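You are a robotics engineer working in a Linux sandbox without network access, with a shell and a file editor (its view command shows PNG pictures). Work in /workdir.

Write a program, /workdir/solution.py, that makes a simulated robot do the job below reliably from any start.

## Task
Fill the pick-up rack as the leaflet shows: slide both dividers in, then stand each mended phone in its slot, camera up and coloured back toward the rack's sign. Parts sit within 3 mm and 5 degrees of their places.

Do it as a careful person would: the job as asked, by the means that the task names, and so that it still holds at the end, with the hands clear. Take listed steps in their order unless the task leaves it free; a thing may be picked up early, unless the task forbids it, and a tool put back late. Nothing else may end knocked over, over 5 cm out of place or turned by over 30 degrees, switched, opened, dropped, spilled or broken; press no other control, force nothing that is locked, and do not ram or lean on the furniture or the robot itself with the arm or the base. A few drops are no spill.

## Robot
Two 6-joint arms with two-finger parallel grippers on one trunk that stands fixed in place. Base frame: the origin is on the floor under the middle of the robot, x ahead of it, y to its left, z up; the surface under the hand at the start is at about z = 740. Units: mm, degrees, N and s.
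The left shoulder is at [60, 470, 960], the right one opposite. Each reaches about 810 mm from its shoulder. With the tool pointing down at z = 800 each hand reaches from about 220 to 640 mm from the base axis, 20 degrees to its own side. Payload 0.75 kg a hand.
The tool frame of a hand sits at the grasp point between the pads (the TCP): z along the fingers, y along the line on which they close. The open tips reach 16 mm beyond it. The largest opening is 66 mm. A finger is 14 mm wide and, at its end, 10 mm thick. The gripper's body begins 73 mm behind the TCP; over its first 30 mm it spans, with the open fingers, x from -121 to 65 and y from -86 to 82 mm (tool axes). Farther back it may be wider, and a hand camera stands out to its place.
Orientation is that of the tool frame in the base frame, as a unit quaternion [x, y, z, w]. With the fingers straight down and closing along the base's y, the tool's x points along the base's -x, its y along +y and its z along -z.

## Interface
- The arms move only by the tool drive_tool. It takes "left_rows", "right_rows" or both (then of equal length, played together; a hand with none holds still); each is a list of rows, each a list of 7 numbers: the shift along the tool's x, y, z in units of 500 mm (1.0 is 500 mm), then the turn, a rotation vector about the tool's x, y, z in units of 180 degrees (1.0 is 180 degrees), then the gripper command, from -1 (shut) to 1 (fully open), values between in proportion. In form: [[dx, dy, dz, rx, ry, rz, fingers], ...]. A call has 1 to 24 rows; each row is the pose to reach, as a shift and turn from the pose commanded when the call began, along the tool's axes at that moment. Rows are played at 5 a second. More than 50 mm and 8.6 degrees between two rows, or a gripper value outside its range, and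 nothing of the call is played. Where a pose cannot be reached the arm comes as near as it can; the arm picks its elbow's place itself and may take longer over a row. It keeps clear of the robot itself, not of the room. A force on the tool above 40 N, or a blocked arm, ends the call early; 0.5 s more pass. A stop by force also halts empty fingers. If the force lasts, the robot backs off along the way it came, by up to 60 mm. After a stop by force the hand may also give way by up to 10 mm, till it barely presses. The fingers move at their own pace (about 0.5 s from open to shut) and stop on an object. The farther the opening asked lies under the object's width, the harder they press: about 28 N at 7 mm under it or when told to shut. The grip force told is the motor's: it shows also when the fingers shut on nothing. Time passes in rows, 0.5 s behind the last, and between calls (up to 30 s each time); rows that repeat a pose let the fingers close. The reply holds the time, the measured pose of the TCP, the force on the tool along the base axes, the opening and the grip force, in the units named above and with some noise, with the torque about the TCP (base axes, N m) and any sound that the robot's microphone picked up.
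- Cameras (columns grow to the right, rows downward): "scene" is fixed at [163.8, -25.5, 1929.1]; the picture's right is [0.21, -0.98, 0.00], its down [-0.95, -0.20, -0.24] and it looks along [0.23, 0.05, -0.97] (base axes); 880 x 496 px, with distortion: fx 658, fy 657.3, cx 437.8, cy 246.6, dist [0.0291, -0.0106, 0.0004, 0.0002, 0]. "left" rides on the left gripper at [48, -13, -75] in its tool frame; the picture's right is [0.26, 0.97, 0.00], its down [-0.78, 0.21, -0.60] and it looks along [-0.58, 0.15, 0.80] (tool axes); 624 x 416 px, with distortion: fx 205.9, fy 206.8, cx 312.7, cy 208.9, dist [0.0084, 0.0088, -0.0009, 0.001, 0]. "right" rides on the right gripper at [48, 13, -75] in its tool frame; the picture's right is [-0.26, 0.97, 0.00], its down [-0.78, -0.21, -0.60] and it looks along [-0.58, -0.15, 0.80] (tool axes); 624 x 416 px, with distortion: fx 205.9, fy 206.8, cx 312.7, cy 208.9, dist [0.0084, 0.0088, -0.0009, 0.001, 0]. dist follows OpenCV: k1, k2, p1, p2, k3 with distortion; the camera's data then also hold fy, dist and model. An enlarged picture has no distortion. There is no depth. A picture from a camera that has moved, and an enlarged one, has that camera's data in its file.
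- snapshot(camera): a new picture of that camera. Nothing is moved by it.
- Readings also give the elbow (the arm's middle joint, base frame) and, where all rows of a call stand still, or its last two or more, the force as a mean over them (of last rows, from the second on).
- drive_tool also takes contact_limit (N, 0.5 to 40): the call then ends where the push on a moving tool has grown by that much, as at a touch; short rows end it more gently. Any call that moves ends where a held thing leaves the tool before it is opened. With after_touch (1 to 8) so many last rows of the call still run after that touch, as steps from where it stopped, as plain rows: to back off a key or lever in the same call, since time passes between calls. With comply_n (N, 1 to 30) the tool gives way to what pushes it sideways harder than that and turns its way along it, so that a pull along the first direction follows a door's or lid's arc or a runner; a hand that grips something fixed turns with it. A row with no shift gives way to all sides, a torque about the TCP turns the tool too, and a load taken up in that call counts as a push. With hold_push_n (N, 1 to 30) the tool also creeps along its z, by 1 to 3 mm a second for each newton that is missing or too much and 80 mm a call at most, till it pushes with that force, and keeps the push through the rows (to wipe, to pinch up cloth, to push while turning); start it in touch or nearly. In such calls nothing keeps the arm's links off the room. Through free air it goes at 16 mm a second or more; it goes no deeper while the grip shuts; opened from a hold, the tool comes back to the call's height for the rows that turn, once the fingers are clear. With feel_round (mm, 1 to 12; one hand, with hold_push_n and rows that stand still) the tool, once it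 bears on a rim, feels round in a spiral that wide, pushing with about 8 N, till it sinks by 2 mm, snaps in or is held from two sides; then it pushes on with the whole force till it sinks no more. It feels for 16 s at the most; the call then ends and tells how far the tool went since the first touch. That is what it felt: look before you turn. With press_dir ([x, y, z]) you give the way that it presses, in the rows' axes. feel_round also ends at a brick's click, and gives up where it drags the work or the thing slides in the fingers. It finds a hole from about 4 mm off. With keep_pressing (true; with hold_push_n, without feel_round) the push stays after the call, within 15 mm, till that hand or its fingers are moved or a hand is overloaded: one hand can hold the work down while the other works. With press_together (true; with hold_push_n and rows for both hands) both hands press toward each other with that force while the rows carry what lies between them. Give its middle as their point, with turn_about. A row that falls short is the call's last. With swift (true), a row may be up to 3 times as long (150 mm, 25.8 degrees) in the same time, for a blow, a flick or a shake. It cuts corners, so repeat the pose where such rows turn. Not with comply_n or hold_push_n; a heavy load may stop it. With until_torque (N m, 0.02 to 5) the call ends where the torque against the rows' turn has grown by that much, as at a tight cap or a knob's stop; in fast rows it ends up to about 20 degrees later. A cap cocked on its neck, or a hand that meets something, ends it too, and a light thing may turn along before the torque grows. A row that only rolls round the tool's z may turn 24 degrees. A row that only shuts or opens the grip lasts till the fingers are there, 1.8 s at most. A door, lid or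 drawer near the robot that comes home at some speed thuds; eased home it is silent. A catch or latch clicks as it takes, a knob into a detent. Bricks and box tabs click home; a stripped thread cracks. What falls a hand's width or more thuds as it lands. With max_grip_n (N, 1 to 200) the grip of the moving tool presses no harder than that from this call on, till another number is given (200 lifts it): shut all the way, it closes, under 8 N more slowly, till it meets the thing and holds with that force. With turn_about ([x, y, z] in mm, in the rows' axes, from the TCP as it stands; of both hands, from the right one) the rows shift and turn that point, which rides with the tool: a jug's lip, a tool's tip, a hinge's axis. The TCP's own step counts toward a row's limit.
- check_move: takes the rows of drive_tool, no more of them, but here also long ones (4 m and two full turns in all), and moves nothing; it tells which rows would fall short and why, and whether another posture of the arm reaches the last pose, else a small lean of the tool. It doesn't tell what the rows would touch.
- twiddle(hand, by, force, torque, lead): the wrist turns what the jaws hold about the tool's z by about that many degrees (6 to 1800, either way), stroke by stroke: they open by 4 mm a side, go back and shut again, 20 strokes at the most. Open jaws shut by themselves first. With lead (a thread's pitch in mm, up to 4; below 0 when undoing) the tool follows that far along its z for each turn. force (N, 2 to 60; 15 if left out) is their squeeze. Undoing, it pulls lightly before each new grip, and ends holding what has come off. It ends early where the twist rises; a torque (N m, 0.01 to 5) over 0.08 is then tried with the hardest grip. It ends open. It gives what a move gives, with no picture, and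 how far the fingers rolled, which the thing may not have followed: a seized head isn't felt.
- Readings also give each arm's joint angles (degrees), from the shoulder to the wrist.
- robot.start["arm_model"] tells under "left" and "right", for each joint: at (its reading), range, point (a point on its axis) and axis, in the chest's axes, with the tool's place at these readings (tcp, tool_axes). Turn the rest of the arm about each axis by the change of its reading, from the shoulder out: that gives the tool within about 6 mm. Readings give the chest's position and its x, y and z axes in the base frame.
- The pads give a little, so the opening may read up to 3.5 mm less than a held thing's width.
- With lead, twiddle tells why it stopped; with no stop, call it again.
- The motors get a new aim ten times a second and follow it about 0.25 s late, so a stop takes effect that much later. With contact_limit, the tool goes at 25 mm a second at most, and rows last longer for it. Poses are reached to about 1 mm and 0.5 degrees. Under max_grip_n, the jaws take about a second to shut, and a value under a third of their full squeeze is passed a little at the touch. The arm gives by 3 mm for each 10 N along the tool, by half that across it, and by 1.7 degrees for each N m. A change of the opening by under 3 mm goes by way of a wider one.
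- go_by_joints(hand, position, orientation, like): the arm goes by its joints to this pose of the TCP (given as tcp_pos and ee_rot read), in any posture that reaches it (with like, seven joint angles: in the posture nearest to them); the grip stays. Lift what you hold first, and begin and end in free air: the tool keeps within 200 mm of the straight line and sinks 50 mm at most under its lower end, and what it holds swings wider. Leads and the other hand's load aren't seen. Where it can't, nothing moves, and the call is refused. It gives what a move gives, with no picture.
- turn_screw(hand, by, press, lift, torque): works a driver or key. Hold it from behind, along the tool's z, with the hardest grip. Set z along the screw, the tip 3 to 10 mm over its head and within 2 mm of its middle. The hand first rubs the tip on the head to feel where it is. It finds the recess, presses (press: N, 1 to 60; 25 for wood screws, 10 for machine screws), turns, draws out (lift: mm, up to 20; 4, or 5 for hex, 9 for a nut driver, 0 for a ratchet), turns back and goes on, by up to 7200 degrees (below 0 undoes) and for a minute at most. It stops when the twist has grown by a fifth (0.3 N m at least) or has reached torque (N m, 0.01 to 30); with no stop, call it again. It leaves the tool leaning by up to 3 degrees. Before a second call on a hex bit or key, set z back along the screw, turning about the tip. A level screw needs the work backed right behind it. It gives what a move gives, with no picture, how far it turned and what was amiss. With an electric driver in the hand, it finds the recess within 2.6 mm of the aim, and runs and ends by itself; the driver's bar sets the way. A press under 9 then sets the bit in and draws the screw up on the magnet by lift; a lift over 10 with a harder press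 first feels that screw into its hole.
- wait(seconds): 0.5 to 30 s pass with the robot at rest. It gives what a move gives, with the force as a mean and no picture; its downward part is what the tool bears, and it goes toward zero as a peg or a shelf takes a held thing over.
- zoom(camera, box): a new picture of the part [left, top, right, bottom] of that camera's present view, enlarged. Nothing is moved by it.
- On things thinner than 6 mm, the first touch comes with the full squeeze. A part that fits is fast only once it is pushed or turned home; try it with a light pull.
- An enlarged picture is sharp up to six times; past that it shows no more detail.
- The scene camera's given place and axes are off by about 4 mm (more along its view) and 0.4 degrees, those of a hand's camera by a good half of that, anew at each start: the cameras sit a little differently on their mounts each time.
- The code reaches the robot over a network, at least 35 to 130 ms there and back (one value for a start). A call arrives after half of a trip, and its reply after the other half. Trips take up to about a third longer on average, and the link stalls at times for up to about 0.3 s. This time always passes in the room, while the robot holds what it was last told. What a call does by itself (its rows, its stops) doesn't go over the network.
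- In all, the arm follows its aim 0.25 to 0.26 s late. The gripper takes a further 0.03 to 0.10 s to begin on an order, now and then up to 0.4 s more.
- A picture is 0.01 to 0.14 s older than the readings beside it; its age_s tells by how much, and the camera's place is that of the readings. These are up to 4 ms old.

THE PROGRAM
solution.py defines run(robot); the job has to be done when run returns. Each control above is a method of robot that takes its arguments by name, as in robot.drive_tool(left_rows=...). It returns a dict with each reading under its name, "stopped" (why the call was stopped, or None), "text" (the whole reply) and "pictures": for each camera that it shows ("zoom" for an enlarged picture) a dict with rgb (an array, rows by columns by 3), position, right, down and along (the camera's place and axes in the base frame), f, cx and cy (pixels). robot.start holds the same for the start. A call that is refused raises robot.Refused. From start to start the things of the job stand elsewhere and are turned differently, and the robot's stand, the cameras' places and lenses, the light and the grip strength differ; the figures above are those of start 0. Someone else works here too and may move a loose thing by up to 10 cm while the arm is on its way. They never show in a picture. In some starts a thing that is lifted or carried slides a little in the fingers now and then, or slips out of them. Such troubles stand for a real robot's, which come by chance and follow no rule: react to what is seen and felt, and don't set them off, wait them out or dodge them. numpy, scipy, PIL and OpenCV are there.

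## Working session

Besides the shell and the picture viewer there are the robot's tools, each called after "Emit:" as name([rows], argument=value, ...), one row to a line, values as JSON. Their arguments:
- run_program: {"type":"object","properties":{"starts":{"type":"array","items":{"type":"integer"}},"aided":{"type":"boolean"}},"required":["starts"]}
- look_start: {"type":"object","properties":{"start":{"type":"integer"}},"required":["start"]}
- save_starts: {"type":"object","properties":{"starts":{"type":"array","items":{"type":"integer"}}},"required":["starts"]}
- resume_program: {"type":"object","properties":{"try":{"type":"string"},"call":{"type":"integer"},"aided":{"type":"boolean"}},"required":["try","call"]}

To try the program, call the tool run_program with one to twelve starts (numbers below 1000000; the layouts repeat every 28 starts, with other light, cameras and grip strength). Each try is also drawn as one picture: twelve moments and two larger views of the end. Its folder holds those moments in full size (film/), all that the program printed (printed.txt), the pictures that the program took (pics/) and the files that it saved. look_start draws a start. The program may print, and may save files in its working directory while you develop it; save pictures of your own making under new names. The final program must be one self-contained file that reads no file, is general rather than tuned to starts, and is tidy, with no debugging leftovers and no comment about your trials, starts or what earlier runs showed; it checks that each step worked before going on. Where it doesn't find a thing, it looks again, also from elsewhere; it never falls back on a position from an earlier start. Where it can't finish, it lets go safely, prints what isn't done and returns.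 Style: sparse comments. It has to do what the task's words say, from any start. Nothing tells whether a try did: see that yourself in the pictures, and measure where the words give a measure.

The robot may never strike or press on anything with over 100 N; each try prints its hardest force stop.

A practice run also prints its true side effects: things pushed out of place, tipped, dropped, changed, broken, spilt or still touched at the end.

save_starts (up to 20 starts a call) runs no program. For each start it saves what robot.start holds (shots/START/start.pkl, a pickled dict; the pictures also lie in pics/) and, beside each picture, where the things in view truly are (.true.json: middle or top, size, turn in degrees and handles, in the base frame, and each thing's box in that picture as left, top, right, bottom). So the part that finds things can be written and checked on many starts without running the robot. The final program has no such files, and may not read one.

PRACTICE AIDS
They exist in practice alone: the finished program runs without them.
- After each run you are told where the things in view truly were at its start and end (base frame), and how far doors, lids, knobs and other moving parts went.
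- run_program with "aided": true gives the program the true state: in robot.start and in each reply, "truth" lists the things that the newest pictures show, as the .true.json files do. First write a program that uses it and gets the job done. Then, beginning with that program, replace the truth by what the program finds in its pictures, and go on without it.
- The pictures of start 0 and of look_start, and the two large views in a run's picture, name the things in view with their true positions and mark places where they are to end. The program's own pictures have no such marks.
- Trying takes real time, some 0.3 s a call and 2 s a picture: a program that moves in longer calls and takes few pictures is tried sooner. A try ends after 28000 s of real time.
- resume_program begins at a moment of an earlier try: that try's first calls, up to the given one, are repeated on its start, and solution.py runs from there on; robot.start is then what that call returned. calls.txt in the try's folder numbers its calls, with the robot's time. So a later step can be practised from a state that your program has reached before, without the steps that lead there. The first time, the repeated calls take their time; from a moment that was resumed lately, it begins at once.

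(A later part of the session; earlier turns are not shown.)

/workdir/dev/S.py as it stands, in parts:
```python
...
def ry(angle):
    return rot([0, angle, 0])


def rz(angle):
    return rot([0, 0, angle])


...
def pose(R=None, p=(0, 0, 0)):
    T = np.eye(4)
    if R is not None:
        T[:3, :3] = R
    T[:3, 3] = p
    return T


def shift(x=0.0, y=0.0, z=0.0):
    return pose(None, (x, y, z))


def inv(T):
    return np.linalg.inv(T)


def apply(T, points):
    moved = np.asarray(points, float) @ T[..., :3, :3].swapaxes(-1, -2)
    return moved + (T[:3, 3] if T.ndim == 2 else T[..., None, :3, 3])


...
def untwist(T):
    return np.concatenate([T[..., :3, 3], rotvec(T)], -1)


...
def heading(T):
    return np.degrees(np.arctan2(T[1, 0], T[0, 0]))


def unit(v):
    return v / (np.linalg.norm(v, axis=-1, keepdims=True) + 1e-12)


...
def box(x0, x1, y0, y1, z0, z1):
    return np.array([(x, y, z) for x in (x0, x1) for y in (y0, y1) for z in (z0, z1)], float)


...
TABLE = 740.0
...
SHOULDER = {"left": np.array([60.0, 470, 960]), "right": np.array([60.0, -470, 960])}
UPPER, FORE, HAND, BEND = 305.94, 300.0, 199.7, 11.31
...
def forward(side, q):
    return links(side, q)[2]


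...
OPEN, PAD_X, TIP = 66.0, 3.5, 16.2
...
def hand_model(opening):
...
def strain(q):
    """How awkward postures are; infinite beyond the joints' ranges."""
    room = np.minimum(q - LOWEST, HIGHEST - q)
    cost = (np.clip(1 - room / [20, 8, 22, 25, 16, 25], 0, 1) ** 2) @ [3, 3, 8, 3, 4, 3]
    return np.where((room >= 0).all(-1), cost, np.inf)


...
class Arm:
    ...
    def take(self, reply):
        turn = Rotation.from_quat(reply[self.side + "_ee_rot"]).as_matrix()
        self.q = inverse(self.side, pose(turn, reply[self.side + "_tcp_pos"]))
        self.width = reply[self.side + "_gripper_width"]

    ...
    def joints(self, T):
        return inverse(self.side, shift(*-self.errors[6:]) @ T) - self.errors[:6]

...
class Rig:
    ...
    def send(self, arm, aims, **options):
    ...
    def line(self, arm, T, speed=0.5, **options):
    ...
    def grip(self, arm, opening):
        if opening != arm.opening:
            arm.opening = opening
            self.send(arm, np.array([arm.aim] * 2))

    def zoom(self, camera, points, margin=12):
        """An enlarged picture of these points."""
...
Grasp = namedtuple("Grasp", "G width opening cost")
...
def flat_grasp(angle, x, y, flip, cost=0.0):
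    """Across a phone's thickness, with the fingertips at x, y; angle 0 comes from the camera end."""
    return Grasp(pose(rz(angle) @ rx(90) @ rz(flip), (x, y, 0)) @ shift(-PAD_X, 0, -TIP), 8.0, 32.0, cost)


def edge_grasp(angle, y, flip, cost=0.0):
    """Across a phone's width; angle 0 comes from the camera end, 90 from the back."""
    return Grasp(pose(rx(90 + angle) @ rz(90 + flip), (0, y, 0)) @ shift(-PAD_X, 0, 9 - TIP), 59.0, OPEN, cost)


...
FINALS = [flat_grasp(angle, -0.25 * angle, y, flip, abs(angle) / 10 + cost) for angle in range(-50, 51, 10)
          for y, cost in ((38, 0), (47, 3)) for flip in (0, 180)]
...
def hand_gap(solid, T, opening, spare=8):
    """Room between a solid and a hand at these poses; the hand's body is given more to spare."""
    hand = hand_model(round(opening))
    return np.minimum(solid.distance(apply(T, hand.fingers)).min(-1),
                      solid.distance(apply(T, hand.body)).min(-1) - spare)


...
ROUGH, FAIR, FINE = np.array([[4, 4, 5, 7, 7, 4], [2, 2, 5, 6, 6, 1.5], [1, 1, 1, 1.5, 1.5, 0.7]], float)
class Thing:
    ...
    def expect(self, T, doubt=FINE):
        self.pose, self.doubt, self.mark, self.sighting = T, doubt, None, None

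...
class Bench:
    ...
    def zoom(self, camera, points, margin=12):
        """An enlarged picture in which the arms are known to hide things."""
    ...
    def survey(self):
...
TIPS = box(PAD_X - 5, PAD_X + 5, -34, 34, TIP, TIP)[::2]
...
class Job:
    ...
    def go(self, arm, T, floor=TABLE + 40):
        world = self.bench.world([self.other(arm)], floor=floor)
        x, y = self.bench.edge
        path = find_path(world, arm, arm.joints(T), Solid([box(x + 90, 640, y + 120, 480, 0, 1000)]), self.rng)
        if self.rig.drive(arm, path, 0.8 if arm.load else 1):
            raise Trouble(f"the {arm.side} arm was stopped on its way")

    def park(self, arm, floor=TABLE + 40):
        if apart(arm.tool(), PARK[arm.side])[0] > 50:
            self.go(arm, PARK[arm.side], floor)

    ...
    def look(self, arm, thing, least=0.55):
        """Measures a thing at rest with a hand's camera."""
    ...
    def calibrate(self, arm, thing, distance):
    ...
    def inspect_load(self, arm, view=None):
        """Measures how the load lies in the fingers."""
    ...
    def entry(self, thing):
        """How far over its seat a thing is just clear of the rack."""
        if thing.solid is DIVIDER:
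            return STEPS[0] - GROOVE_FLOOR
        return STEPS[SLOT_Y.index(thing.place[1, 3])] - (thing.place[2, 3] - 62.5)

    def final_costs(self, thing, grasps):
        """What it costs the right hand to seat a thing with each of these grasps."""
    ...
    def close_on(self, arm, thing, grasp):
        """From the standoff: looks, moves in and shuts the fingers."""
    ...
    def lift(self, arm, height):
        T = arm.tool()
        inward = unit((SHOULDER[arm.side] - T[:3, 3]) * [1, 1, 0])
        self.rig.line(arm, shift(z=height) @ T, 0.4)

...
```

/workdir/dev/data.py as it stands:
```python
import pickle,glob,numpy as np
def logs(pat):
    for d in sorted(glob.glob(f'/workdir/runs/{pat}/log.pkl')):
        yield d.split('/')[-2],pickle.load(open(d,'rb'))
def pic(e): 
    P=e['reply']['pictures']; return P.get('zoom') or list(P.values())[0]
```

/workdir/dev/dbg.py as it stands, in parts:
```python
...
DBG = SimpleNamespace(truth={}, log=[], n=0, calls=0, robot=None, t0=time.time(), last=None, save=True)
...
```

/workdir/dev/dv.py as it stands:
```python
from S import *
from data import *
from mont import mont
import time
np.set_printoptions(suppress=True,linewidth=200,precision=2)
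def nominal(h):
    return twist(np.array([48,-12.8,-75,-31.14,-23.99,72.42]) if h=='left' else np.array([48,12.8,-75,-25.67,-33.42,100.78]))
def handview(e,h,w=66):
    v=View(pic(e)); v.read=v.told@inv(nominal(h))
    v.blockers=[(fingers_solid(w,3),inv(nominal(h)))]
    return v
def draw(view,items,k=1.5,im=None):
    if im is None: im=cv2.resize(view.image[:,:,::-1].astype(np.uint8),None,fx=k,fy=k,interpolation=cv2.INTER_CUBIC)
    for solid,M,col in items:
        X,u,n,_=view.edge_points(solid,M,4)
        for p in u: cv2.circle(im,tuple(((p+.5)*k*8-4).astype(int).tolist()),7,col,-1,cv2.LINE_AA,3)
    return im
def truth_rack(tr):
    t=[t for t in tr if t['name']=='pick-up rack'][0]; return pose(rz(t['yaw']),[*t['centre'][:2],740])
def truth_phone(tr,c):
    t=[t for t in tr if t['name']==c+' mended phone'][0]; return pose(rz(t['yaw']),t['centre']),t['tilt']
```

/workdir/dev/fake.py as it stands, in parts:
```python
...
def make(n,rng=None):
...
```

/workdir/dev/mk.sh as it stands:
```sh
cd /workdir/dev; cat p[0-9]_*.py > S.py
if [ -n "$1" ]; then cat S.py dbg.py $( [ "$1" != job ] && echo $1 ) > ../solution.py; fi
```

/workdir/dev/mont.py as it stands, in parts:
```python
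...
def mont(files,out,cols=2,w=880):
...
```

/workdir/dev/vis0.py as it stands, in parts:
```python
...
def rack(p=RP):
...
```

```bash
cd /workdir/dev; cat > x5.py <<'E'
def experiment(robot):
    j=Job(robot); rig=j.rig; b=j.bench
    arm=j.right
    def show(tag):
        L=DBG.last; print(' ',tag,'q',arm.q,'aim',arm.aim,'p',arm.tool()[:3,3],'F',L['right_wrist_force'],'t',L['t'])
    for a in j.right, j.left: j.park(a, TABLE + 120)
    b.survey(); j.calibrate(j.right,j.rack,300)
    t=min(b.phones,key=lambda t:np.linalg.norm(t.pose[:2,3]-[480,-400]))
    for y,tilt,roll,yaw in ((-48,0,0,0),(45,20,12,0),(-40,-30,0,9)):
        opts=[]
        for flip in (0,180):
            G=pose(rz(yaw)@ry(roll),(0,y,0))@edge_grasp(90+tilt,0,flip).G
            tool=t.pose@G; G=G@shift(z=min((745.5-apply(tool,TIPS)[:,2].min())/tool[2,2],3))
            opts.append((strain(arm.joints(t.pose@G)),flip,G))
        g=Grasp(min(opts)[2],59.,OPEN,0)
        rig.grip(arm,OPEN); j.go(arm,t.pose@g.G@shift(z=-60)); j.look(arm,t)
        j.close_on(arm,t,g); T0=arm.tool(); G0=arm.grasp.G; P0=t.pose
        j.lift(arm,60); j.inspect_load(arm); print('lifted',y,tilt,roll,yaw,untwist(G0@inv(arm.grasp.G)))
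        j.go(arm,shift(-60,-60,150)@T0); j.go(arm,shift(z=60)@T0); j.inspect_load(arm); print('swung',untwist(G0@inv(arm.grasp.G)))
        rig.line(arm,shift(z=8)@P0@arm.grasp.G); rig.line(arm,P0@arm.grasp.G,0.25); arm.load=None; rig.grip(arm,OPEN); rig.line(arm,arm.tool()@shift(z=-60))
        t.expect(P0,FAIR); j.look(arm,t)
    arm.learn_friction=lambda *a:None
    rig.grip(arm,0)
    T=pose(ry(180),(400,-420,800)); j.go(arm,T)
    for opt in dict(contact_limit=10),{}:
        r=rig.line(arm,shift(z=-100)@T,0.15,**opt); show('press %s'%r); print('  ',DBG.last['text'][-700:].replace('\n',' | '))
        rig.send(arm,np.array([arm.aim]*2)); show('   still')
        rig.line(arm,T); show('up'); rig.line(arm,shift(z=20)@T); show('up')
        F=forward('right',arm.aim)
        r=robot.go_by_joints(hand='right',position=F[:3,3].tolist(),orientation=Rotation.from_matrix(F[:3,:3]).as_quat().tolist()); arm.take(r); show('abs')
        rig.line(arm,T); show('down');rig.line(arm,shift(z=20)@T); show('up')
E
sh mk.sh x5.py
```

```text
(no output)
```

Emit:
run_program(starts=[11], aided=true)

```text
start 11: the program ran to its end; ended at 83 s after 62 calls; force stops 0; side effects: wr purple is still touched; picture: runs/012_start11/film.png
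truly, at the start (base frame, mm): pick-up rack middle [561.0, -438.0, 788.0], turned -16.0 degrees; rack divider middle [386.0, -198.0, 796.0], turned -83.0 degrees; rack divider middle [391.0, -237.0, 796.0], turned -83.0 degrees; white mended phone middle [383.0, 135.0, 755.0], turned -85.0 degrees; blue mended phone middle [631.0, 30.0, 755.0], turned 75.0 degrees; orange mended phone middle [392.0, -45.0, 755.0], turned -86.0 degrees; green mended phone middle [594.0, -146.0, 755.0], turned -104.0 degrees; pink mended phone middle [379.0, 224.0, 755.0], turned -85.0 degrees; black mended phone middle [649.0, 118.0, 755.0], turned 75.0 degrees; red mended phone middle [387.0, 45.0, 755.0], turned 94.0 degrees; yellow mended phone middle [613.0, -58.0, 755.0], turned -104.0 degrees; purple mended phone middle [576.0, -234.0, 755.0], turned -100.0 degrees; divider stand middle [388.0, -219.0, 752.0], turned -83.0 degrees; short phone mat middle [385.0, 90.0, 745.0], turned -87.0 degrees; charger middle [378.0, 334.0, 750.0], turned -94.0 degrees
truly, at the end (base frame, mm): pick-up rack middle [561.0, -438.0, 788.0], turned -16.0 degrees; rack divider middle [386.0, -198.0, 796.0], turned -83.0 degrees; rack divider middle [391.0, -237.0, 796.0], turned -83.0 degrees; white mended phone middle [383.0, 135.0, 755.0], turned -85.0 degrees; blue mended phone middle [631.0, 30.0, 755.0], turned 75.0 degrees; orange mended phone middle [392.0, -45.0, 755.0], turned -86.0 degrees; green mended phone middle [594.0, -146.0, 755.0], turned -104.0 degrees; pink mended phone middle [379.0, 224.0, 755.0], turned -85.0 degrees; black mended phone middle [650.0, 118.0, 755.0], turned 75.0 degrees; red mended phone middle [387.0, 45.0, 755.0], turned 94.0 degrees; yellow mended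 phone middle [613.0, -58.0, 755.0], turned -104.0 degrees; purple mended phone middle [577.0, -223.0, 757.0], turned -96.0 degrees; long phone mat middle [613.0, -58.0, 745.0], turned -102.0 degrees; divider stand middle [388.0, -219.0, 752.0], turned -83.0 degrees; mailer front wall middle [366.0, 725.0, 741.0], turned to 0.0 degrees (shut 90.0, open 0.0); rack leaflet middle [838.0, -32.0, 873.0], turned -91.0 degrees
truly, parts that move: mailer front wall turns from 90 (shut) to 0 (open) degrees: 0 at the start, 0 to 0 on the way, 0 at the end; mailer right front ear turns from 90 (shut) to 0 (open) degrees: -0 at the start, -0 to -0 on the way, -0 at the end; mailer left front ear turns from 90 (shut) to 0 (open) degrees: -0 at the start, -0 to -0 on the way, -0 at the end
lifted -48 0 0 0 [-0.   2.5  2.6  0.3 -0.6  0.4]
swung [ 0.1  2.6 -1.5 -4.1 -0.6  0.4]
Traceback (most recent call last):
<run_path>.Trouble: the fingers did not get the purple phone
calls 62 real 97 sim 82.8
```

```bash
sed -n '/yellow phone\|purple phone q 0.[0-9]* col [0-9.]* plain.*c3[0-9]/,$p' /workdir/runs/012_start11/dbg.txt | tail -n 105 | grep -v ' line ' | cut -c1-420; cat /tmp/a.txt /tmp/b.txt
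```

```text
  f017 c16 scene yellow phone q 0.91 col 0.3 plain 1.00 end -3.39 d [ 2.3 -1.2 -6.3 -0.4  0.5 -0.7] err [-6.3  7.4 -6.3] yaw -179.7 (tilt 1/0)
  f018 c16 scene yellow phone q 0.90 col 0.3 plain 1.00 end 3.39 d [-0.1  0.  -0.2  0.   0.  -0. ] err [-6.2  7.5 -6.5] yaw 0.3 (tilt 1/0)
  f019 c17 scene purple phone q 0.90 col 0.3 plain 0.99 end -2.63 d [ 2.  -2.9 -6.9 -0.4  0.7  0.4] err [-5.3  5.5 -6.9] yaw -179.6 (tilt 1/0)
  f020 c17 scene purple phone q 0.90 col 0.3 plain 0.99 end 2.63 d [-0.1  0.1 -0.3  0.1  0.1 -0. ] err [-5.2  5.6 -7.2] yaw 0.4 (tilt 1/0)
  f021 c18 scene first divider q 0.74 col 0.2 d [ 2.7 -2.3  6.6  0.7 -0.7 -2.7] err [-8.5  3.   6.5] yaw 0.3 (tilt 1/2)
  f022 c18 scene first divider q 0.36 col 0.3 d [ 2.7 -6.8  3.   0.1 -3.   5.1] err [0.9 6.8 2.9] yaw -171.9 (tilt 3/2)
  f023 c19 scene second divider q 0.75 col 0.6 d [ 2.9 -2.4  4.8  0.3 -1.3 -0.9] err [-8.4  2.5  4.8] yaw 0.1 (tilt 1/2)
  f024 c19 scene second divider q 0.36 col 0.6 d [  3.7 -12.    4.7   0.2  -2.2   7.6] err [6.  7.9 4.6] yaw -171.4 (tilt 2/2)
 > calibrate 19 t 8.0 right rack 
    go c19-20 right at [ 531.4 -420.3 1011.7] q [ 8. 22. 70. -3. 86.  8.] off [ 0.   3.   0.9 -0.2  0.1  0.7] w 65.8
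  f026 c22 right rack q 0.60 d [  4.6 -16.6  -1.3  -2.5   0.6  -2. ] err [ -5.6 -11.9   2.3] yaw -1.9 (tilt 3/0)
    go c22-23 right at [ 435.5 -402.4  969.1] q [ 20.  -9. 124. -32.  41.  17.] off [-3.  -0.7 -3.3 -0.  -0.9  0. ] w 65.8
  f028 c25 right rack q 0.73 d [ 3.5  1.6 -0.1  0.  -0.3  0.3] err [4.4 5.3 0.3] yaw 0.4 (tilt 0/0)
    go c25-26 right at [ 439.  -532.9  940.7] q [-30.   3. 125.  62.  56.  25.] off [ 3.5 -1.6  3.8  0.4  0.7  0.4] w 65.8
  f030 c28 right rack q 0.85 d [-0.4 -0.7 -1.6 -0.2  0.1 -0.4] err [ 3.6  4.5 -1.1] yaw -0.1 (tilt 0/0)
    go c28-30 right at [ 543.1 -614.3  911.6] q [ -33.   51.   54.   46.  103. -114.] off [ 3.4 -3.1  1.2  0.5 -0.2  0.5] w 65.8
  f031 c31 right rack q 0.80 d [ 1.   1.4  0.3  0.2 -0.1 -0.1] err [5.7 6.  0.3] yaw 0.0 (tilt 0/0)
    go c31-33 right at [ 540.3 -268.   937.2] q [  38.   52.   44.  -49.  106. -154.] off [ 2.6  5.2 -2.  -0.7  0.4  0.2] w 65.8
  f032 c34 right rack q 0.79 d [-1.5 -0.1 -2.4  0.2  0.2  0.2] err [ 4.1  6.1 -2.2] yaw 0.3 (tilt 0/0)
    grip c34 right 66.0 w 65.8 0.1
    go c34-36 right at [ 534.1 -219.2  822.1] q [28. 45. 65. -4. 71. 41.] off [-0.4 -1.5 -4.8  0.1 -0.2  0.2] w 65.8
  f033 c37 right purple phone q 0.90 col 0.4 plain 0.98 end 2.49 d [ 2.4 -2.2 -0.7 -0.7  0.5  0.1] err [ 0.1  4.5 -2.7] yaw 0.5 (tilt 0/0)
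  f034 c39 right purple phone q 0.89 col 0.4 plain 0.97 end 2.09 d [ 1.2 -1.  -2.1 -0.2 -0.  -0.2] err [-0.5  2.7 -4.5] yaw 0.4 (tilt 0/0)
    grip c42 right 0 w 58.3 25.1
  f035 c44 right purple phone q 0.80 col 0.5 d [-0.   2.5  2.6  0.3 -0.6  0.4] err [ 0.4  2.2 -3.5] yaw 0.6 (tilt 2/2)
lifted -48 0 0 0 [-0.   2.5  2.6  0.3 -0.6  0.4]
    go c44-45 right at [ 473.3 -283.   911.1] q [25. 23. 87. -2. 71. 36.] off [-0.7  2.5 -3.8 -0.5 -0.6  0.1] w 58.3
    go c45-46 right at [ 533.3 -223.   821.1] q [28. 45. 67. -2. 70. 39.] off [ 1.1 -3.2  4.9  0.4  0.3  0.3] w 58.3
  f036 c47 right purple phone q 0.75 col 1.2 d [ 0.1  0.  -4.1 -4.4 -0.   0.1] err [ 1.3  2.8 -2.7] yaw 0.6 (tilt 4/5)
swung [ 0.1  2.6 -1.5 -4.1 -0.6  0.4]
    grip c50 right 66.0 w 66.0 0.2
  f037 c52 right purple phone q 0.88 col 0.3 plain 0.98 end 2.44 d [ 1.1 -0.7  2.4 -0.  -0.3 -0.4] err [ 2.4  3.  -2.3] yaw -0.1 (tilt 0/0)
    grip c52 right 66.0 w 66.0 0.0
    go c52-53 right at [ 594.  -249.8  825.4] q [23. 40. 78. -4. 41. 38.] off [-1.5 -1.6  0.7  0.2  0.3 -0.1] w 66.0
  f038 c54 right purple phone q 0.93 col 0.3 plain 0.97 end 3.43 d [-2.3  0.8 -0.3 -0.3  0.   0.2] err [ 3.6  5.1 -2.6] yaw 0.1 (tilt 0/0)
  f039 c56 right purple phone q 0.93 col 0.3 plain 0.94 end 3.34 d [ 2.1 -1.8 -0.2  0.3  0.2 -0.2] err [ 1.6  3.  -2.8] yaw -0.1 (tilt 0/0)
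    grip c62 right 0 w 26.4 24.8
Traceback (most recent call last):
<run_path>.Trouble: the fingers did not get the purple phone
0 0 0 1 1 1 1 [pink phone: no way to take the pink phone to its place @move>pick>choose_grasp] 1 1 1 [purple phone: no way to take the purple phone to its place @move>pick>choose_grasp] rows 1444 calls 230 cpu 26
1 0 0 1 1 1 1 1 1 1 1 2 rows 1846 calls 299 cpu 39
2 0 0 1 1 1 [green phone: no way to take the green phone to its place @move>pick>choose_grasp] 1 1 1 2 2 rows 1858 calls 283 cpu 45
3 0 0 1 1 1 1 1 1 1 1 2 rows 1655 calls 280 cpu 34
4 0 0 1 1 2 2 1 1 1 1 2 rows 2071 calls 324 cpu 43
5 0 0 1 1 1 1 1 1 1 1 2 rows 1838 calls 296 cpu 37
7 0 0 1 1 1 1 1 1 1 1 [purple phone: no way to take the purple phone to its place @move>pick>choose_grasp] rows 1793 calls 265 cpu 34
8 0 0 1 1 1 1 1 1 2 1 4 rows 2096 calls 324 cpu 40
9 0 0 1 1 1 2 1 1 1 1 2 rows 1919 calls 310 cpu 47
10 0 0 1 1 1 1 1 1 1 1 2 rows 1944 calls 302 cpu 43
11 0 0 1 3 1 4 1 3 1 [yellow phone: no way to take the yellow phone to its place @move>pick>choose_grasp] 2 rows 2215 calls 346 cpu 35
12 0 0 1 1 1 2 1 1 1 1 2 rows 1716 calls 292 cpu 28
```

```bash
cd /workdir/dev; cat /tmp/a.txt /tmp/b.txt | grep -E '^(6|13)'; cat > t22.py <<'E'
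from fake import *
import sys
for n in range(14):
    j,r=make(n); out=''
    for t in j.bench.dividers: t.expect(j.rack.pose@t.place); t.placed=True
    for row in j.bench.rows:
        row=sorted(row,key=lambda t:-np.linalg.norm((j.rack.pose@t.place)[:2,3]-SHOULDER['right'][:2]))
        for t in row:
            c=j.final_costs(t,FINALS)+[g.cost for g in FINALS]; k=c.argmin()
            out+=' %s%.0f/%d'%('E' if FINALS[k].width>20 else 'F',c[k],np.isfinite(c).sum())
            t.expect(j.rack.pose@t.place); t.placed=True
    print(n,j.rack.pose[:2,3],round(heading(j.rack.pose)),out)
E
python3 t22.py
```

```text
6 0 0 1 1 2 2 1 3 1 1 2 rows 2101 calls 336 cpu 36
13 0 0 1 1 1 4 1 1 1 1 [purple phone: no way to take the purple phone to its place @move>pick>choose_grasp] rows 1926 calls 294 cpu 32
0 [ 576. -218.] 83  F2/25 F0/38 F0/49 F9/4 F2/14 F1/39 Finf/0 F6/6 F2/28
1 [ 518. -257.] -64  F1/38 F0/35 F0/43 F1/43 F1/41 F1/29 F1/42 F1/40 F1/27
2 [ 407. -388.] -33  F0/54 F0/59 F0/56 F1/43 F1/37 F1/45 F1/41 F1/34 F1/40
3 [ 512. -281.] 171  F0/36 F0/50 F0/55 F2/19 F1/35 F1/47 F2/11 F1/28 F1/45
4 [ 542. -399.] 24  F1/28 F0/43 F0/49 F2/18 F1/35 F1/47 F2/13 F1/31 F1/45
5 [ 471. -333.] -56  F0/52 F0/55 F0/44 F1/47 F1/37 F1/39 F1/45 F1/34 F1/37
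6 [ 593. -415.] -92  F5/20 F7/20 E11/4 F1/28 F1/30 F1/39 F1/41 F1/29 F1/38
7 [ 530. -202.] -5  F3/17 F1/33 F0/46 F3/10 F1/27 F1/47 F2/17 F1/29 F1/45
8 [ 591. -259.] 59  F2/20 F0/35 F0/48 F8/4 F2/16 F1/41 F13/1 F3/11 F1/34
9 [ 391. -397.] -41  F0/58 F0/59 F0/56 F1/47 F1/37 F1/45 F1/45 F1/34 F1/40
10 [ 494. -357.] -24  F0/37 F0/51 F0/55 F1/31 F1/37 F1/47 F1/33 F1/34 F1/43
11 [ 561. -438.] -16  F2/25 F0/44 F0/53 F2/18 F1/31 F1/47 F2/23 F1/33 F1/45
12 [ 385. -297.] 177  F0/54 F0/58 F0/56 F1/39 F1/37 F1/45 F1/37 F1/34 F1/41
13 [ 439. -276.] 0  F0/43 F0/54 F0/55 F1/32 F1/37 F1/45 F1/33 F1/34 F1/42
```

```bash
cd /workdir/dev; cat > t23.py <<'E'
from fake import *
for n,name in (0,'purple'),(8,'purple'),(0,'black'),(6,'orange'),(6,'white'):
    j,r=make(n); out=''
    for t in j.bench.dividers: t.expect(j.rack.pose@t.place); t.placed=True
    order=[t for row in j.bench.rows for t in sorted(row,key=lambda t:-np.linalg.norm((j.rack.pose@t.place)[:2,3]-SHOULDER['right'][:2]))]
    for t in order:
        if t.colour==name: break
        t.expect(j.rack.pose@t.place); t.placed=True
    world=j.bench.world(but=[t],floor=TABLE); seat=j.rack.pose@t.place
    print(n,name,seat[:3,3])
    L=[(('F',a,y,f),flat_grasp(a,-.25*a,y,f)) for a in range(-70,71,10) for y in (20,30,38,47,52) for f in (0,180)]+[(('E',a,y,f),edge_grasp(a,y,f)) for a in range(-50,51,10) for y in (40,46,52) for f in (0,180)]
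    res=[]
    for tag,g in L:
        T=np.array([seat@g.G,shift(z=j.entry(t)+6)@seat@g.G,seat@g.G@shift(z=-35)])
        w=np.linalg.norm(T[:,:3,3]-HAND*T[:,:3,2]-SHOULDER['right'],axis=1); q=j.right.joints(T)
        gap=hand_gap(world,T,g.width+8,4).min()
        if gap>-3: res.append((w.max().round(),tag,round(float(gap),1),w.round(),q[1].round()))
    for x in sorted(res,key=lambda x:x[0])[:6]: print('   ',*x)
E
python3 t23.py
```

```text
0 purple [ 625.87 -140.1   810.5 ]
    590.0 ('F', 40, 52, 0) -1.9 [580. 590. 574.] [ 18.  53.  38.  37.  74. 109.]
    591.0 ('E', -30, 52, 0) -2.8 [579. 591. 572.] [  37.   52.   37.  -22.   70. -133.]
    592.0 ('F', 40, 47, 180) -1.9 [582. 592. 576.] [ 19.  54.  36.  37.  74. -70.]
    593.0 ('F', 40, 52, 180) -1.9 [583. 593. 577.] [ 19.  54.  35.  37.  75. -69.]
    608.0 ('F', 30, 47, 0) -0.0 [597. 608. 594.] [ 21.  65.  11.  26.  89. 121.]
    610.0 ('F', 30, 38, 180) -1.9 [599. 610. 595.] [ 22.  65.  11.  26.  88. -59.]
8 purple [ 668.24 -208.11  810.5 ]
    561.0 ('F', 40, 52, 0) -1.9 [550. 561. 539.] [ 14.  44.  56.  34.  55. 122.]
    565.0 ('F', 40, 47, 180) -1.9 [554. 565. 542.] [ 14.  45.  54.  33.  56. -57.]
    566.0 ('F', 40, 52, 180) -1.9 [555. 566. 543.] [ 14.  44.  53.  33.  56. -57.]
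    588.0 ('F', 30, 47, 0) -0.0 [576. 588. 569.] [ 16.  51.  39.  21.  69. 133.]
    590.0 ('F', 30, 52, 0) 5.0 [577. 590. 570.] [ 16.  51.  38.  21.  70. 134.]
    591.0 ('F', 30, 38, 180) -1.9 [580. 591. 572.] [ 17.  53.  36.  21.  69. -46.]
0 black [ 586.16 -135.22  828.5 ]
    521.0 ('E', -50, 46, 0) -2.3 [512. 521. 498.] [  44.   36.   73.  -53.   48. -100.]
    522.0 ('E', -50, 52, 0) -2.3 [512. 522. 499.] [  44.   36.   72.  -52.   49. -101.]
    524.0 ('E', -50, 40, 180) -1.6 [515. 524. 501.] [ 44.  37.  72. -53.  48.  79.]
    525.0 ('E', -50, 46, 180) -1.6 [515. 525. 501.] [ 44.  37.  71. -52.  49.  78.]
    526.0 ('E', -50, 52, 180) -1.4 [516. 526. 502.] [ 44.  36.  71. -51.  49.  77.]
    541.0 ('E', -40, 40, 0) -1.6 [530. 541. 520.] [  42.   39.   65.  -37.   54. -115.]
6 orange [ 630.07 -499.75  846.5 ]
    425.0 ('E', 50, 40, 180) 5.8 [414. 425. 391.] [ -3.  19. 102.   7.   9. 173.]
    427.0 ('E', 50, 46, 180) 6.1 [415. 427. 393.] [ -3.  18. 102.   6.  10. 173.]
    428.0 ('E', 50, 52, 180) 7.7 [416. 428. 394.] [ -3.  17. 101.   5.  11. 174.]
    431.0 ('E', 50, 40, 0) 5.8 [419. 431. 397.] [ -3.  19. 101.   6.  11.  -6.]
    433.0 ('E', 50, 46, 0) 5.8 [420. 433. 398.] [ -3.  18. 100.   5.  12.  -6.]
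    434.0 ('E', 50, 52, 0) 8.0 [421. 434. 400.] [ -3.  18. 100.   5.  13.  -6.]
6 white [ 635.89 -333.05  846.5 ]
    453.0 ('E', 50, 40, 180) 24.1 [443. 453. 422.] [  19.   23.   95.  -49.   21. -119.]
    455.0 ('E', 50, 46, 180) 30.1 [444. 455. 423.] [  19.   23.   94.  -48.   22. -121.]
    456.0 ('E', 50, 52, 180) 36.1 [444. 456. 424.] [  19.   22.   94.  -46.   22. -123.]
    458.0 ('E', 50, 40, 0) 24.1 [448. 458. 427.] [ 19.  24.  93. -47.  22.  58.]
    460.0 ('E', 50, 46, 0) 30.1 [448. 460. 428.] [ 19.  23.  93. -45.  23.  56.]
    462.0 ('E', 50, 52, 0) 36.1 [449. 462. 429.] [ 19.  23.  92. -43.  23.  55.]
```

```bash
ls /workdir/runs/009_start11/film | head -20; ls /workdir/pics | head -80
```

```text
00_0s.png
01_19s.png
02_48s.png
03_68s.png
04_89s.png
05_111s.png
06_138s.png
07_171s.png
08_206s.png
09_245s.png
10_311s.png
11_361s.png
a.png
b.png
m.png
m0.png
m12.png
m4.png
m8.png
```

```bash
cd /workdir/dev; cat mont.py; python3 - <<'E'
import cv2,numpy as np
ims=[cv2.imread(f'/workdir/runs/009_start11/film/{n}.png') for n in ('05_111s','08_206s','10_311s','11_361s')]
print([i.shape for i in ims])
cv2.imwrite('/workdir/pics/a.png',np.vstack([np.hstack(ims[:2]),np.hstack(ims[2:])]))
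E
ls /workdir/runs/009_start11/film* /workdir/runs/012_start11/*.png
```

```text
import sys,cv2,numpy as np
def mont(files,out,cols=2,w=880):
    ims=[]
    for f in files:
        im=cv2.imread(f) if isinstance(f,str) else f
        im=cv2.resize(im,(w,int(im.shape[0]*w/im.shape[1])),interpolation=cv2.INTER_AREA)
        if isinstance(f,str): cv2.putText(im,f.split('/')[-1][:-4],(5,16),0,.55,(0,0,255),1)
        ims.append(im)
    h=max(i.shape[0] for i in ims)
    ims=[np.vstack([i,np.zeros((h-i.shape[0],w,3),np.uint8)]) for i in ims]
    while len(ims)%cols: ims.append(np.zeros_like(ims[0]))
    cv2.imwrite(out,np.vstack([np.hstack(ims[i:i+cols]) for i in range(0,len(ims),cols)]))
if __name__=='__main__':
    mont(sys.argv[3:],'/workdir/pics/m.png',int(sys.argv[1]),int(sys.argv[2]))
[(400, 640, 3), (400, 640, 3), (400, 640, 3), (400, 640, 3)]
/workdir/runs/009_start11/film.png
/workdir/runs/012_start11/film.png

/workdir/runs/009_start11/film:
00_0s.png
01_19s.png
02_48s.png
03_68s.png
04_89s.png
05_111s.png
06_138s.png
07_171s.png
08_206s.png
09_245s.png
10_311s.png
11_361s.png
```

View /workdir/pics/a.png

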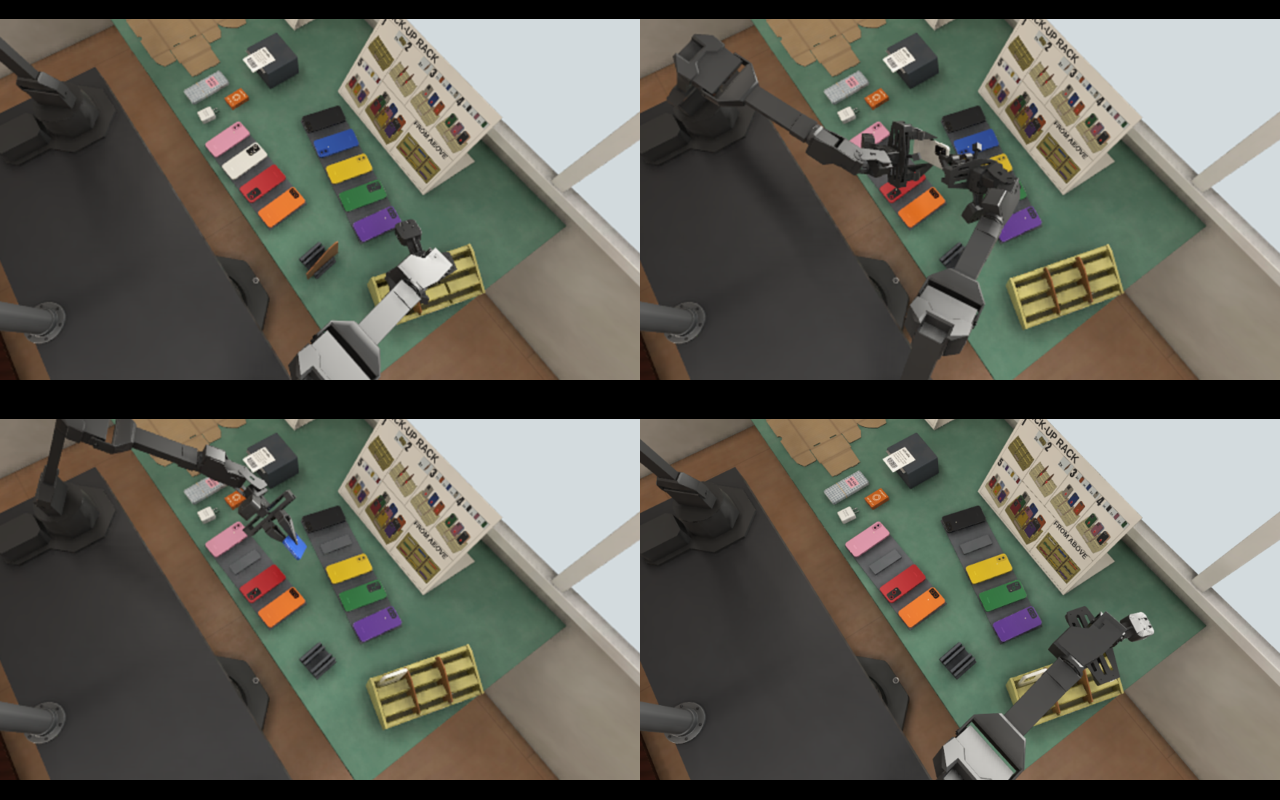

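```bash
cd /workdir/dev; cat > x5.py <<'E'
def experiment(robot):
    j=Job(robot); rig=j.rig; b=j.bench
    arm=j.right
    def show(tag):
        L=DBG.last; print(' ',tag,'q',arm.q,'aim',arm.aim,'p',arm.tool()[:3,3],'F',L['right_wrist_force'],'t',L['t'])
    for a in j.right, j.left: j.park(a, TABLE + 120)
    b.survey(); j.calibrate(j.right,j.rack,300)
    out=[]
    eye=rig.cameras['scene'].told[:3,3]; p=np.array([420.,-60,1080]); d=unit(eye-p); z=unit(np.cross(d,[1,0,0])); z*=np.sign(z[1])
    for roll in (0,90,-90,160):
        x=d; T=pose(np.c_[x,np.cross(z,x),z]@rz(roll),p+60*z)
        j.go(arm,T)
        for o in (8,66):
            rig.grip(arm,o); v=rig.zoom('scene',apply(arm.tool(),box(-100,100,-100,100,-170,20)),0)
            out.append(dict(roll=roll,o=o,image=v.image,f=v.f,c=v.c,M=inv(v.T)@arm.tool()))
    pickle.dump(out,open('hand.pkl','wb'))
    arm.learn_friction=lambda *a:None
    rig.grip(arm,0)
    T=pose(ry(180),(400,-420,800)); j.go(arm,T)
    for opt in dict(contact_limit=10),{}:
        r=rig.line(arm,shift(z=-100)@T,0.15,**opt); show('press %s'%r); print('  ',DBG.last['text'][-500:].replace('\n',' | '))
        rig.send(arm,np.array([arm.aim]*2)); show('   still')
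        rig.line(arm,T); show('up'); rig.line(arm,shift(z=20)@T); show('up')
        F=forward('right',arm.aim)
        r=robot.go_by_joints(hand='right',position=F[:3,3].tolist(),orientation=Rotation.from_matrix(F[:3,:3]).as_quat().tolist()); arm.take(r); show('abs')
        rig.line(arm,T); show('down');rig.line(arm,shift(z=20)@T); show('up')
E
sh mk.sh x5.py
```

```text
(no output)
```

Emit:
run_program(starts=[11])

```text
start 11: the program ran to its end; ended at 107 s after 73 calls; force stops 1, the hardest at 59 N; side effects: none; picture: runs/013_start11/film.png
truly, at the start (base frame, mm): pick-up rack middle [561.0, -438.0, 788.0], turned -16.0 degrees; rack divider middle [386.0, -198.0, 796.0], turned -83.0 degrees; rack divider middle [391.0, -237.0, 796.0], turned -83.0 degrees; white mended phone middle [383.0, 135.0, 755.0], turned -85.0 degrees; blue mended phone middle [631.0, 30.0, 755.0], turned 75.0 degrees; orange mended phone middle [392.0, -45.0, 755.0], turned -86.0 degrees; green mended phone middle [594.0, -146.0, 755.0], turned -104.0 degrees; pink mended phone middle [379.0, 224.0, 755.0], turned -85.0 degrees; black mended phone middle [649.0, 118.0, 755.0], turned 75.0 degrees; red mended phone middle [387.0, 45.0, 755.0], turned 94.0 degrees; yellow mended phone middle [613.0, -58.0, 755.0], turned -104.0 degrees; purple mended phone middle [576.0, -234.0, 755.0], turned -100.0 degrees; divider stand middle [388.0, -219.0, 752.0], turned -83.0 degrees; short phone mat middle [385.0, 90.0, 745.0], turned -87.0 degrees; charger middle [378.0, 334.0, 750.0], turned -94.0 degrees
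truly, at the end (base frame, mm): pick-up rack middle [561.0, -438.0, 788.0], turned -16.0 degrees; rack divider middle [386.0, -198.0, 796.0], turned -83.0 degrees; rack divider middle [391.0, -237.0, 796.0], turned -83.0 degrees; white mended phone middle [383.0, 135.0, 755.0], turned -85.0 degrees; blue mended phone middle [631.0, 30.0, 755.0], turned 75.0 degrees; orange mended phone middle [392.0, -45.0, 755.0], turned -86.0 degrees; green mended phone middle [594.0, -146.0, 755.0], turned -104.0 degrees; pink mended phone middle [379.0, 224.0, 755.0], turned -85.0 degrees; black mended phone middle [649.0, 118.0, 755.0], turned 75.0 degrees; red mended phone middle [387.0, 45.0, 755.0], turned 94.0 degrees; yellow mended phone middle [613.0, -58.0, 755.0], turned -104.0 degrees; purple mended phone middle [576.0, -234.0, 755.0], turned -100.0 degrees; divider stand middle [388.0, -219.0, 752.0], turned -83.0 degrees; mailer front wall middle [366.0, 725.0, 741.0], turned to 0.0 degrees (shut 90.0, open 0.0); mailer right front ear middle [367.0, 605.0, 741.0], turned to -0.0 degrees (shut 90.0, open 0.0); mailer middle [455.0, 725.0, 741.0], turned -90.0 degrees
truly, parts that move: mailer front wall turns from 90 (shut) to 0 (open) degrees: 0 at the start, 0 to 0 on the way, 0 at the end; mailer right front ear turns from 90 (shut) to 0 (open) degrees: -0 at the start, -0 to -0 on the way, -0 at the end; mailer left front ear turns from 90 (shut) to 0 (open) degrees: -0 at the start, -0 to -0 on the way, -0 at the end
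calls 73 real 103 sim 107.4
```

```bash
cd /workdir/dev; tail -n 38 /workdir/runs/013_start11/dbg.txt | grep -v ' line ' | cut -c1-520; cat > t24.py <<'E'
from dv import *
import pickle
H=pickle.load(open('/workdir/runs/013_start11/hand.pkl','rb')); ims=[]
for h in H:
    M=h['M']; eye=inv(M)[:3,3]; ax=0 if abs(eye[0])>abs(eye[1]) else 1
    k=2.6; a,z=np.meshgrid(np.arange(-125,125,1/k),np.arange(-175,30,1/k))
    P=np.zeros(a.shape+(3,)); P[...,1-ax]=a; P[...,2]=z
    P=apply(M,P); u=(h['c']+h['f']*P[...,:2]/P[...,2:]).astype(np.float32)
    im=cv2.remap(h['image'],u[...,0],u[...,1],cv2.INTER_LINEAR); im=np.ascontiguousarray((255*(im/255).clip(0,1)**.6).astype(np.uint8)[...,::-1])
    for g in range(-120,121,20):
        for zz in range(-160,21,20): cv2.circle(im,(int((g+125)*k),int((zz+175)*k)),1,(0,255,255),-1)
        cv2.putText(im,str(g),(int((g+125)*k)-12,12),0,.35,(0,0,255),1)
    for zz in range(-160,21,20): cv2.putText(im,str(zz),(0,int((zz+175)*k)+4),0,.35,(0,0,255),1)
    for c in hand_model(h['o']).solid.corners:
        hull=cv2.convexHull(((c[:,[1-ax,2]]+[125,175])*k).astype(np.int32)); cv2.polylines(im,[hull],True,(0,0,255),1)
    cv2.putText(im,'from %s%s o%d'%('+-'[int(eye[ax]<0)],'xy'[ax],h['o']),(20,520),0,.6,(255,0,0),2)
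    ims.append(im)
mont([ims[i] for i in (0,1,2,4,6,7)],'/workdir/pics/m.png',3,650)
E
python3 t24.py
```

```text
    grip c42 right 8 w 7.8 0.0
    grip c44 right 66 w 65.9 0.0
    go c45-47 right at [ 420.    -6.4 1107. ] q [ 39.  32.  91. 132.  79. -57.] off [-0.1 -2.1  0.4  0.2 -0.4  1.2] w 65.9
    grip c48 right 8 w 8.1 0.0
    grip c50 right 66 w 66.0 0.1
    go c51-52 right at [ 420.    -6.4 1107. ] q [  38.   32.   91.  131.   79. -168.] off [ 1.   2.2 -2.1 -0.7  0.3 -0.2] w 66.0
    grip c53 right 8 w 7.8 0.1
    grip c55 right 66 w 65.7 0.1
    grip c57 right 0 w 0.1 19.7
    go c57-59 right at [ 400. -420.  800.] q [  9.  17. 121.  -1.  44.  10.] off [ 2.2  5.8 -6.3 -0.8  0.3  0.1] w 0.1
  STOPPED 60 stopped in row 10 (right hand): the force on the tool changed by as much as was asked; the commanded pose now lies on the row's line, as far along as the tool got
  press stopped in row 10 (right hand): the force on the tool changed by as much as was asked; the commanded pose now lies on the row's line, as far along as the tool got q [  8.9  25.  121.6  -0.8  35.4  10.7] aim [  9.   24.6 121.9  -0.1  36.   10.5] p [ 397.8 -415.8  755.7] F [1.9, 0.4, 0.3] t 92.4
   0.44, 0.09] | right_gripper_width: 0.1 | right_grip_force: 20.3 | right_joint angles: [9.1, 25.1, 0.0, 121.5, -0.8, 35.5, 10.9] | right_elbow: [240.1, -439.4, 1204.3] | right joints allow a turn about the tool's z of: [160.0, -180.0] | chest position: [-0.2, -0.7, 959.5] | chest axes: [[1.0, 0.0, 0.0001], [0.0, 1.0, -0.0001], [-0.0001, 0.0001, 1.0]] | stopped in row 10 (right hand): the force on the tool changed by as much as was asked; the commanded pose now lies on the row's line, as far along as the tool got
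     still q [  8.8  25.1 121.5  -0.4  35.6  10.1] aim [  9.   24.6 121.9  -0.1  36.   10.5] p [ 397.7 -415.8  755.8] F [2.1, 0.7, -0.9] t 93.3
  up q [  9.   18.3 121.8  -1.7  42.8  10.5] aim [  8.7  16.8 121.3  -1.7  43.4  10.6] p [ 392.7 -417.7  796.1] F [-2.3, 0.3, -9.8] t 94.5
  up q [  8.7  15.5 121.1  -2.   46.5  10.4] aim [  8.7  13.9 120.6  -1.7  47.   10.6] p [ 392.4 -419.9  815.2] F [-3.2, -0.9, -9.9] t 95.5
  abs q [  8.9  15.6 120.8  -1.7  46.8  10.7] aim [  8.7  13.9 120.6  -1.7  47.   10.6] p [ 393.2 -417.6  815.7] F [5.2, 2.0, -4.5] t 96.3
  down q [  8.7  18.6 121.   -1.5  43.6  10.1] aim [  8.7  18.3 121.5  -1.7  42.9  10.6] p [ 395.2 -418.6  797. ] F [2.4, 1.0, 6.1] t 97.3
  up q [  8.9  15.8 121.4  -1.7  46.7  10.7] aim [  8.7  13.9 120.7  -1.7  47.   10.7] p [ 389.  -418.7  812.8] F [-0.9, 1.6, -9.1] t 98.3
  STOPPED 67 stopped in row 12 (right hand): the force on the tool passed its limit at 59 N (the readings are from after the stop); the commanded pose is now the measured one
  press stopped in row 12 (right hand): the force on the tool passed its limit at 59 N (the readings are from after the stop); the commanded pose is now the measured one q [  8.4  24.5 123.1  -0.6  35.5   9.8] aim [  8.5  24.  123.4   0.1  36.1   9.6] p [ 388.4 -419.5  754.9] F [-0.7, -0.2, 13.5] t 101.3
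   .8 | right_grip_force: 1.9 | right_joint angles: [8.2, 24.6, 0.0, 122.8, -0.6, 35.7, 9.7] | right_elbow: [239.3, -443.8, 1209.2] | right joints allow a turn about the tool's z of: [160.0, -180.0] | chest position: [-0.5, -0.6, 959.5] | chest axes: [[1.0, 0.0, 0.0004], [0.0, 1.0, -0.0003], [-0.0004, 0.0003, 1.0]] | stops so far: 1, the hardest at 59 N | stopped in row 12 (right hand): the force on the tool passed its limit at 59 N (the readings are from after the stop); the commanded pose is now the measured one
     still q [  8.5  24.4 123.   -1.2  36.2  10.1] aim [  8.5  24.  123.4   0.1  36.1   9.6] p [ 387.1 -420.5  756. ] F [-4.1, -1.7, -1.7] t 102.3
  up q [  8.7  18.5 120.9  -2.6  43.9  11. ] aim [  8.7  16.8 121.3  -1.7  43.4  10.7] p [ 395.8 -421.3  798. ] F [-2.1, -1.4, -9.9] t 103.5
  up q [  9.   15.5 119.9  -2.9  47.9  10.9] aim [  8.7  13.9 120.6  -1.7  47.   10.1] p [ 396.6 -419.7  819.5] F [-3.0, -1.8, -9.5] t 104.4
  abs q [  8.7  15.4 120.6  -1.5  47.2  10. ] aim [  8.7  13.9 120.6  -1.7  47.   10.1] p [ 394.  -418.8  817.8] F [12.1, 2.1, -2.9] t 105.2
  down q [  8.7  18.6 121.   -1.6  43.7  10.3] aim [  8.7  18.3 121.5  -1.7  42.9  10.7] p [ 394.6 -418.9  796.7] F [3.8, 1.4, 6.1] t 106.4
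  up q [  8.8  16.  121.3  -1.7  46.6  10.7] aim [  8.7  13.9 120.7  -1.7  47.   10.7] p [ 389.5 -419.1  811.5] F [-0.6, -1.6, -8.7] t 107.4
```

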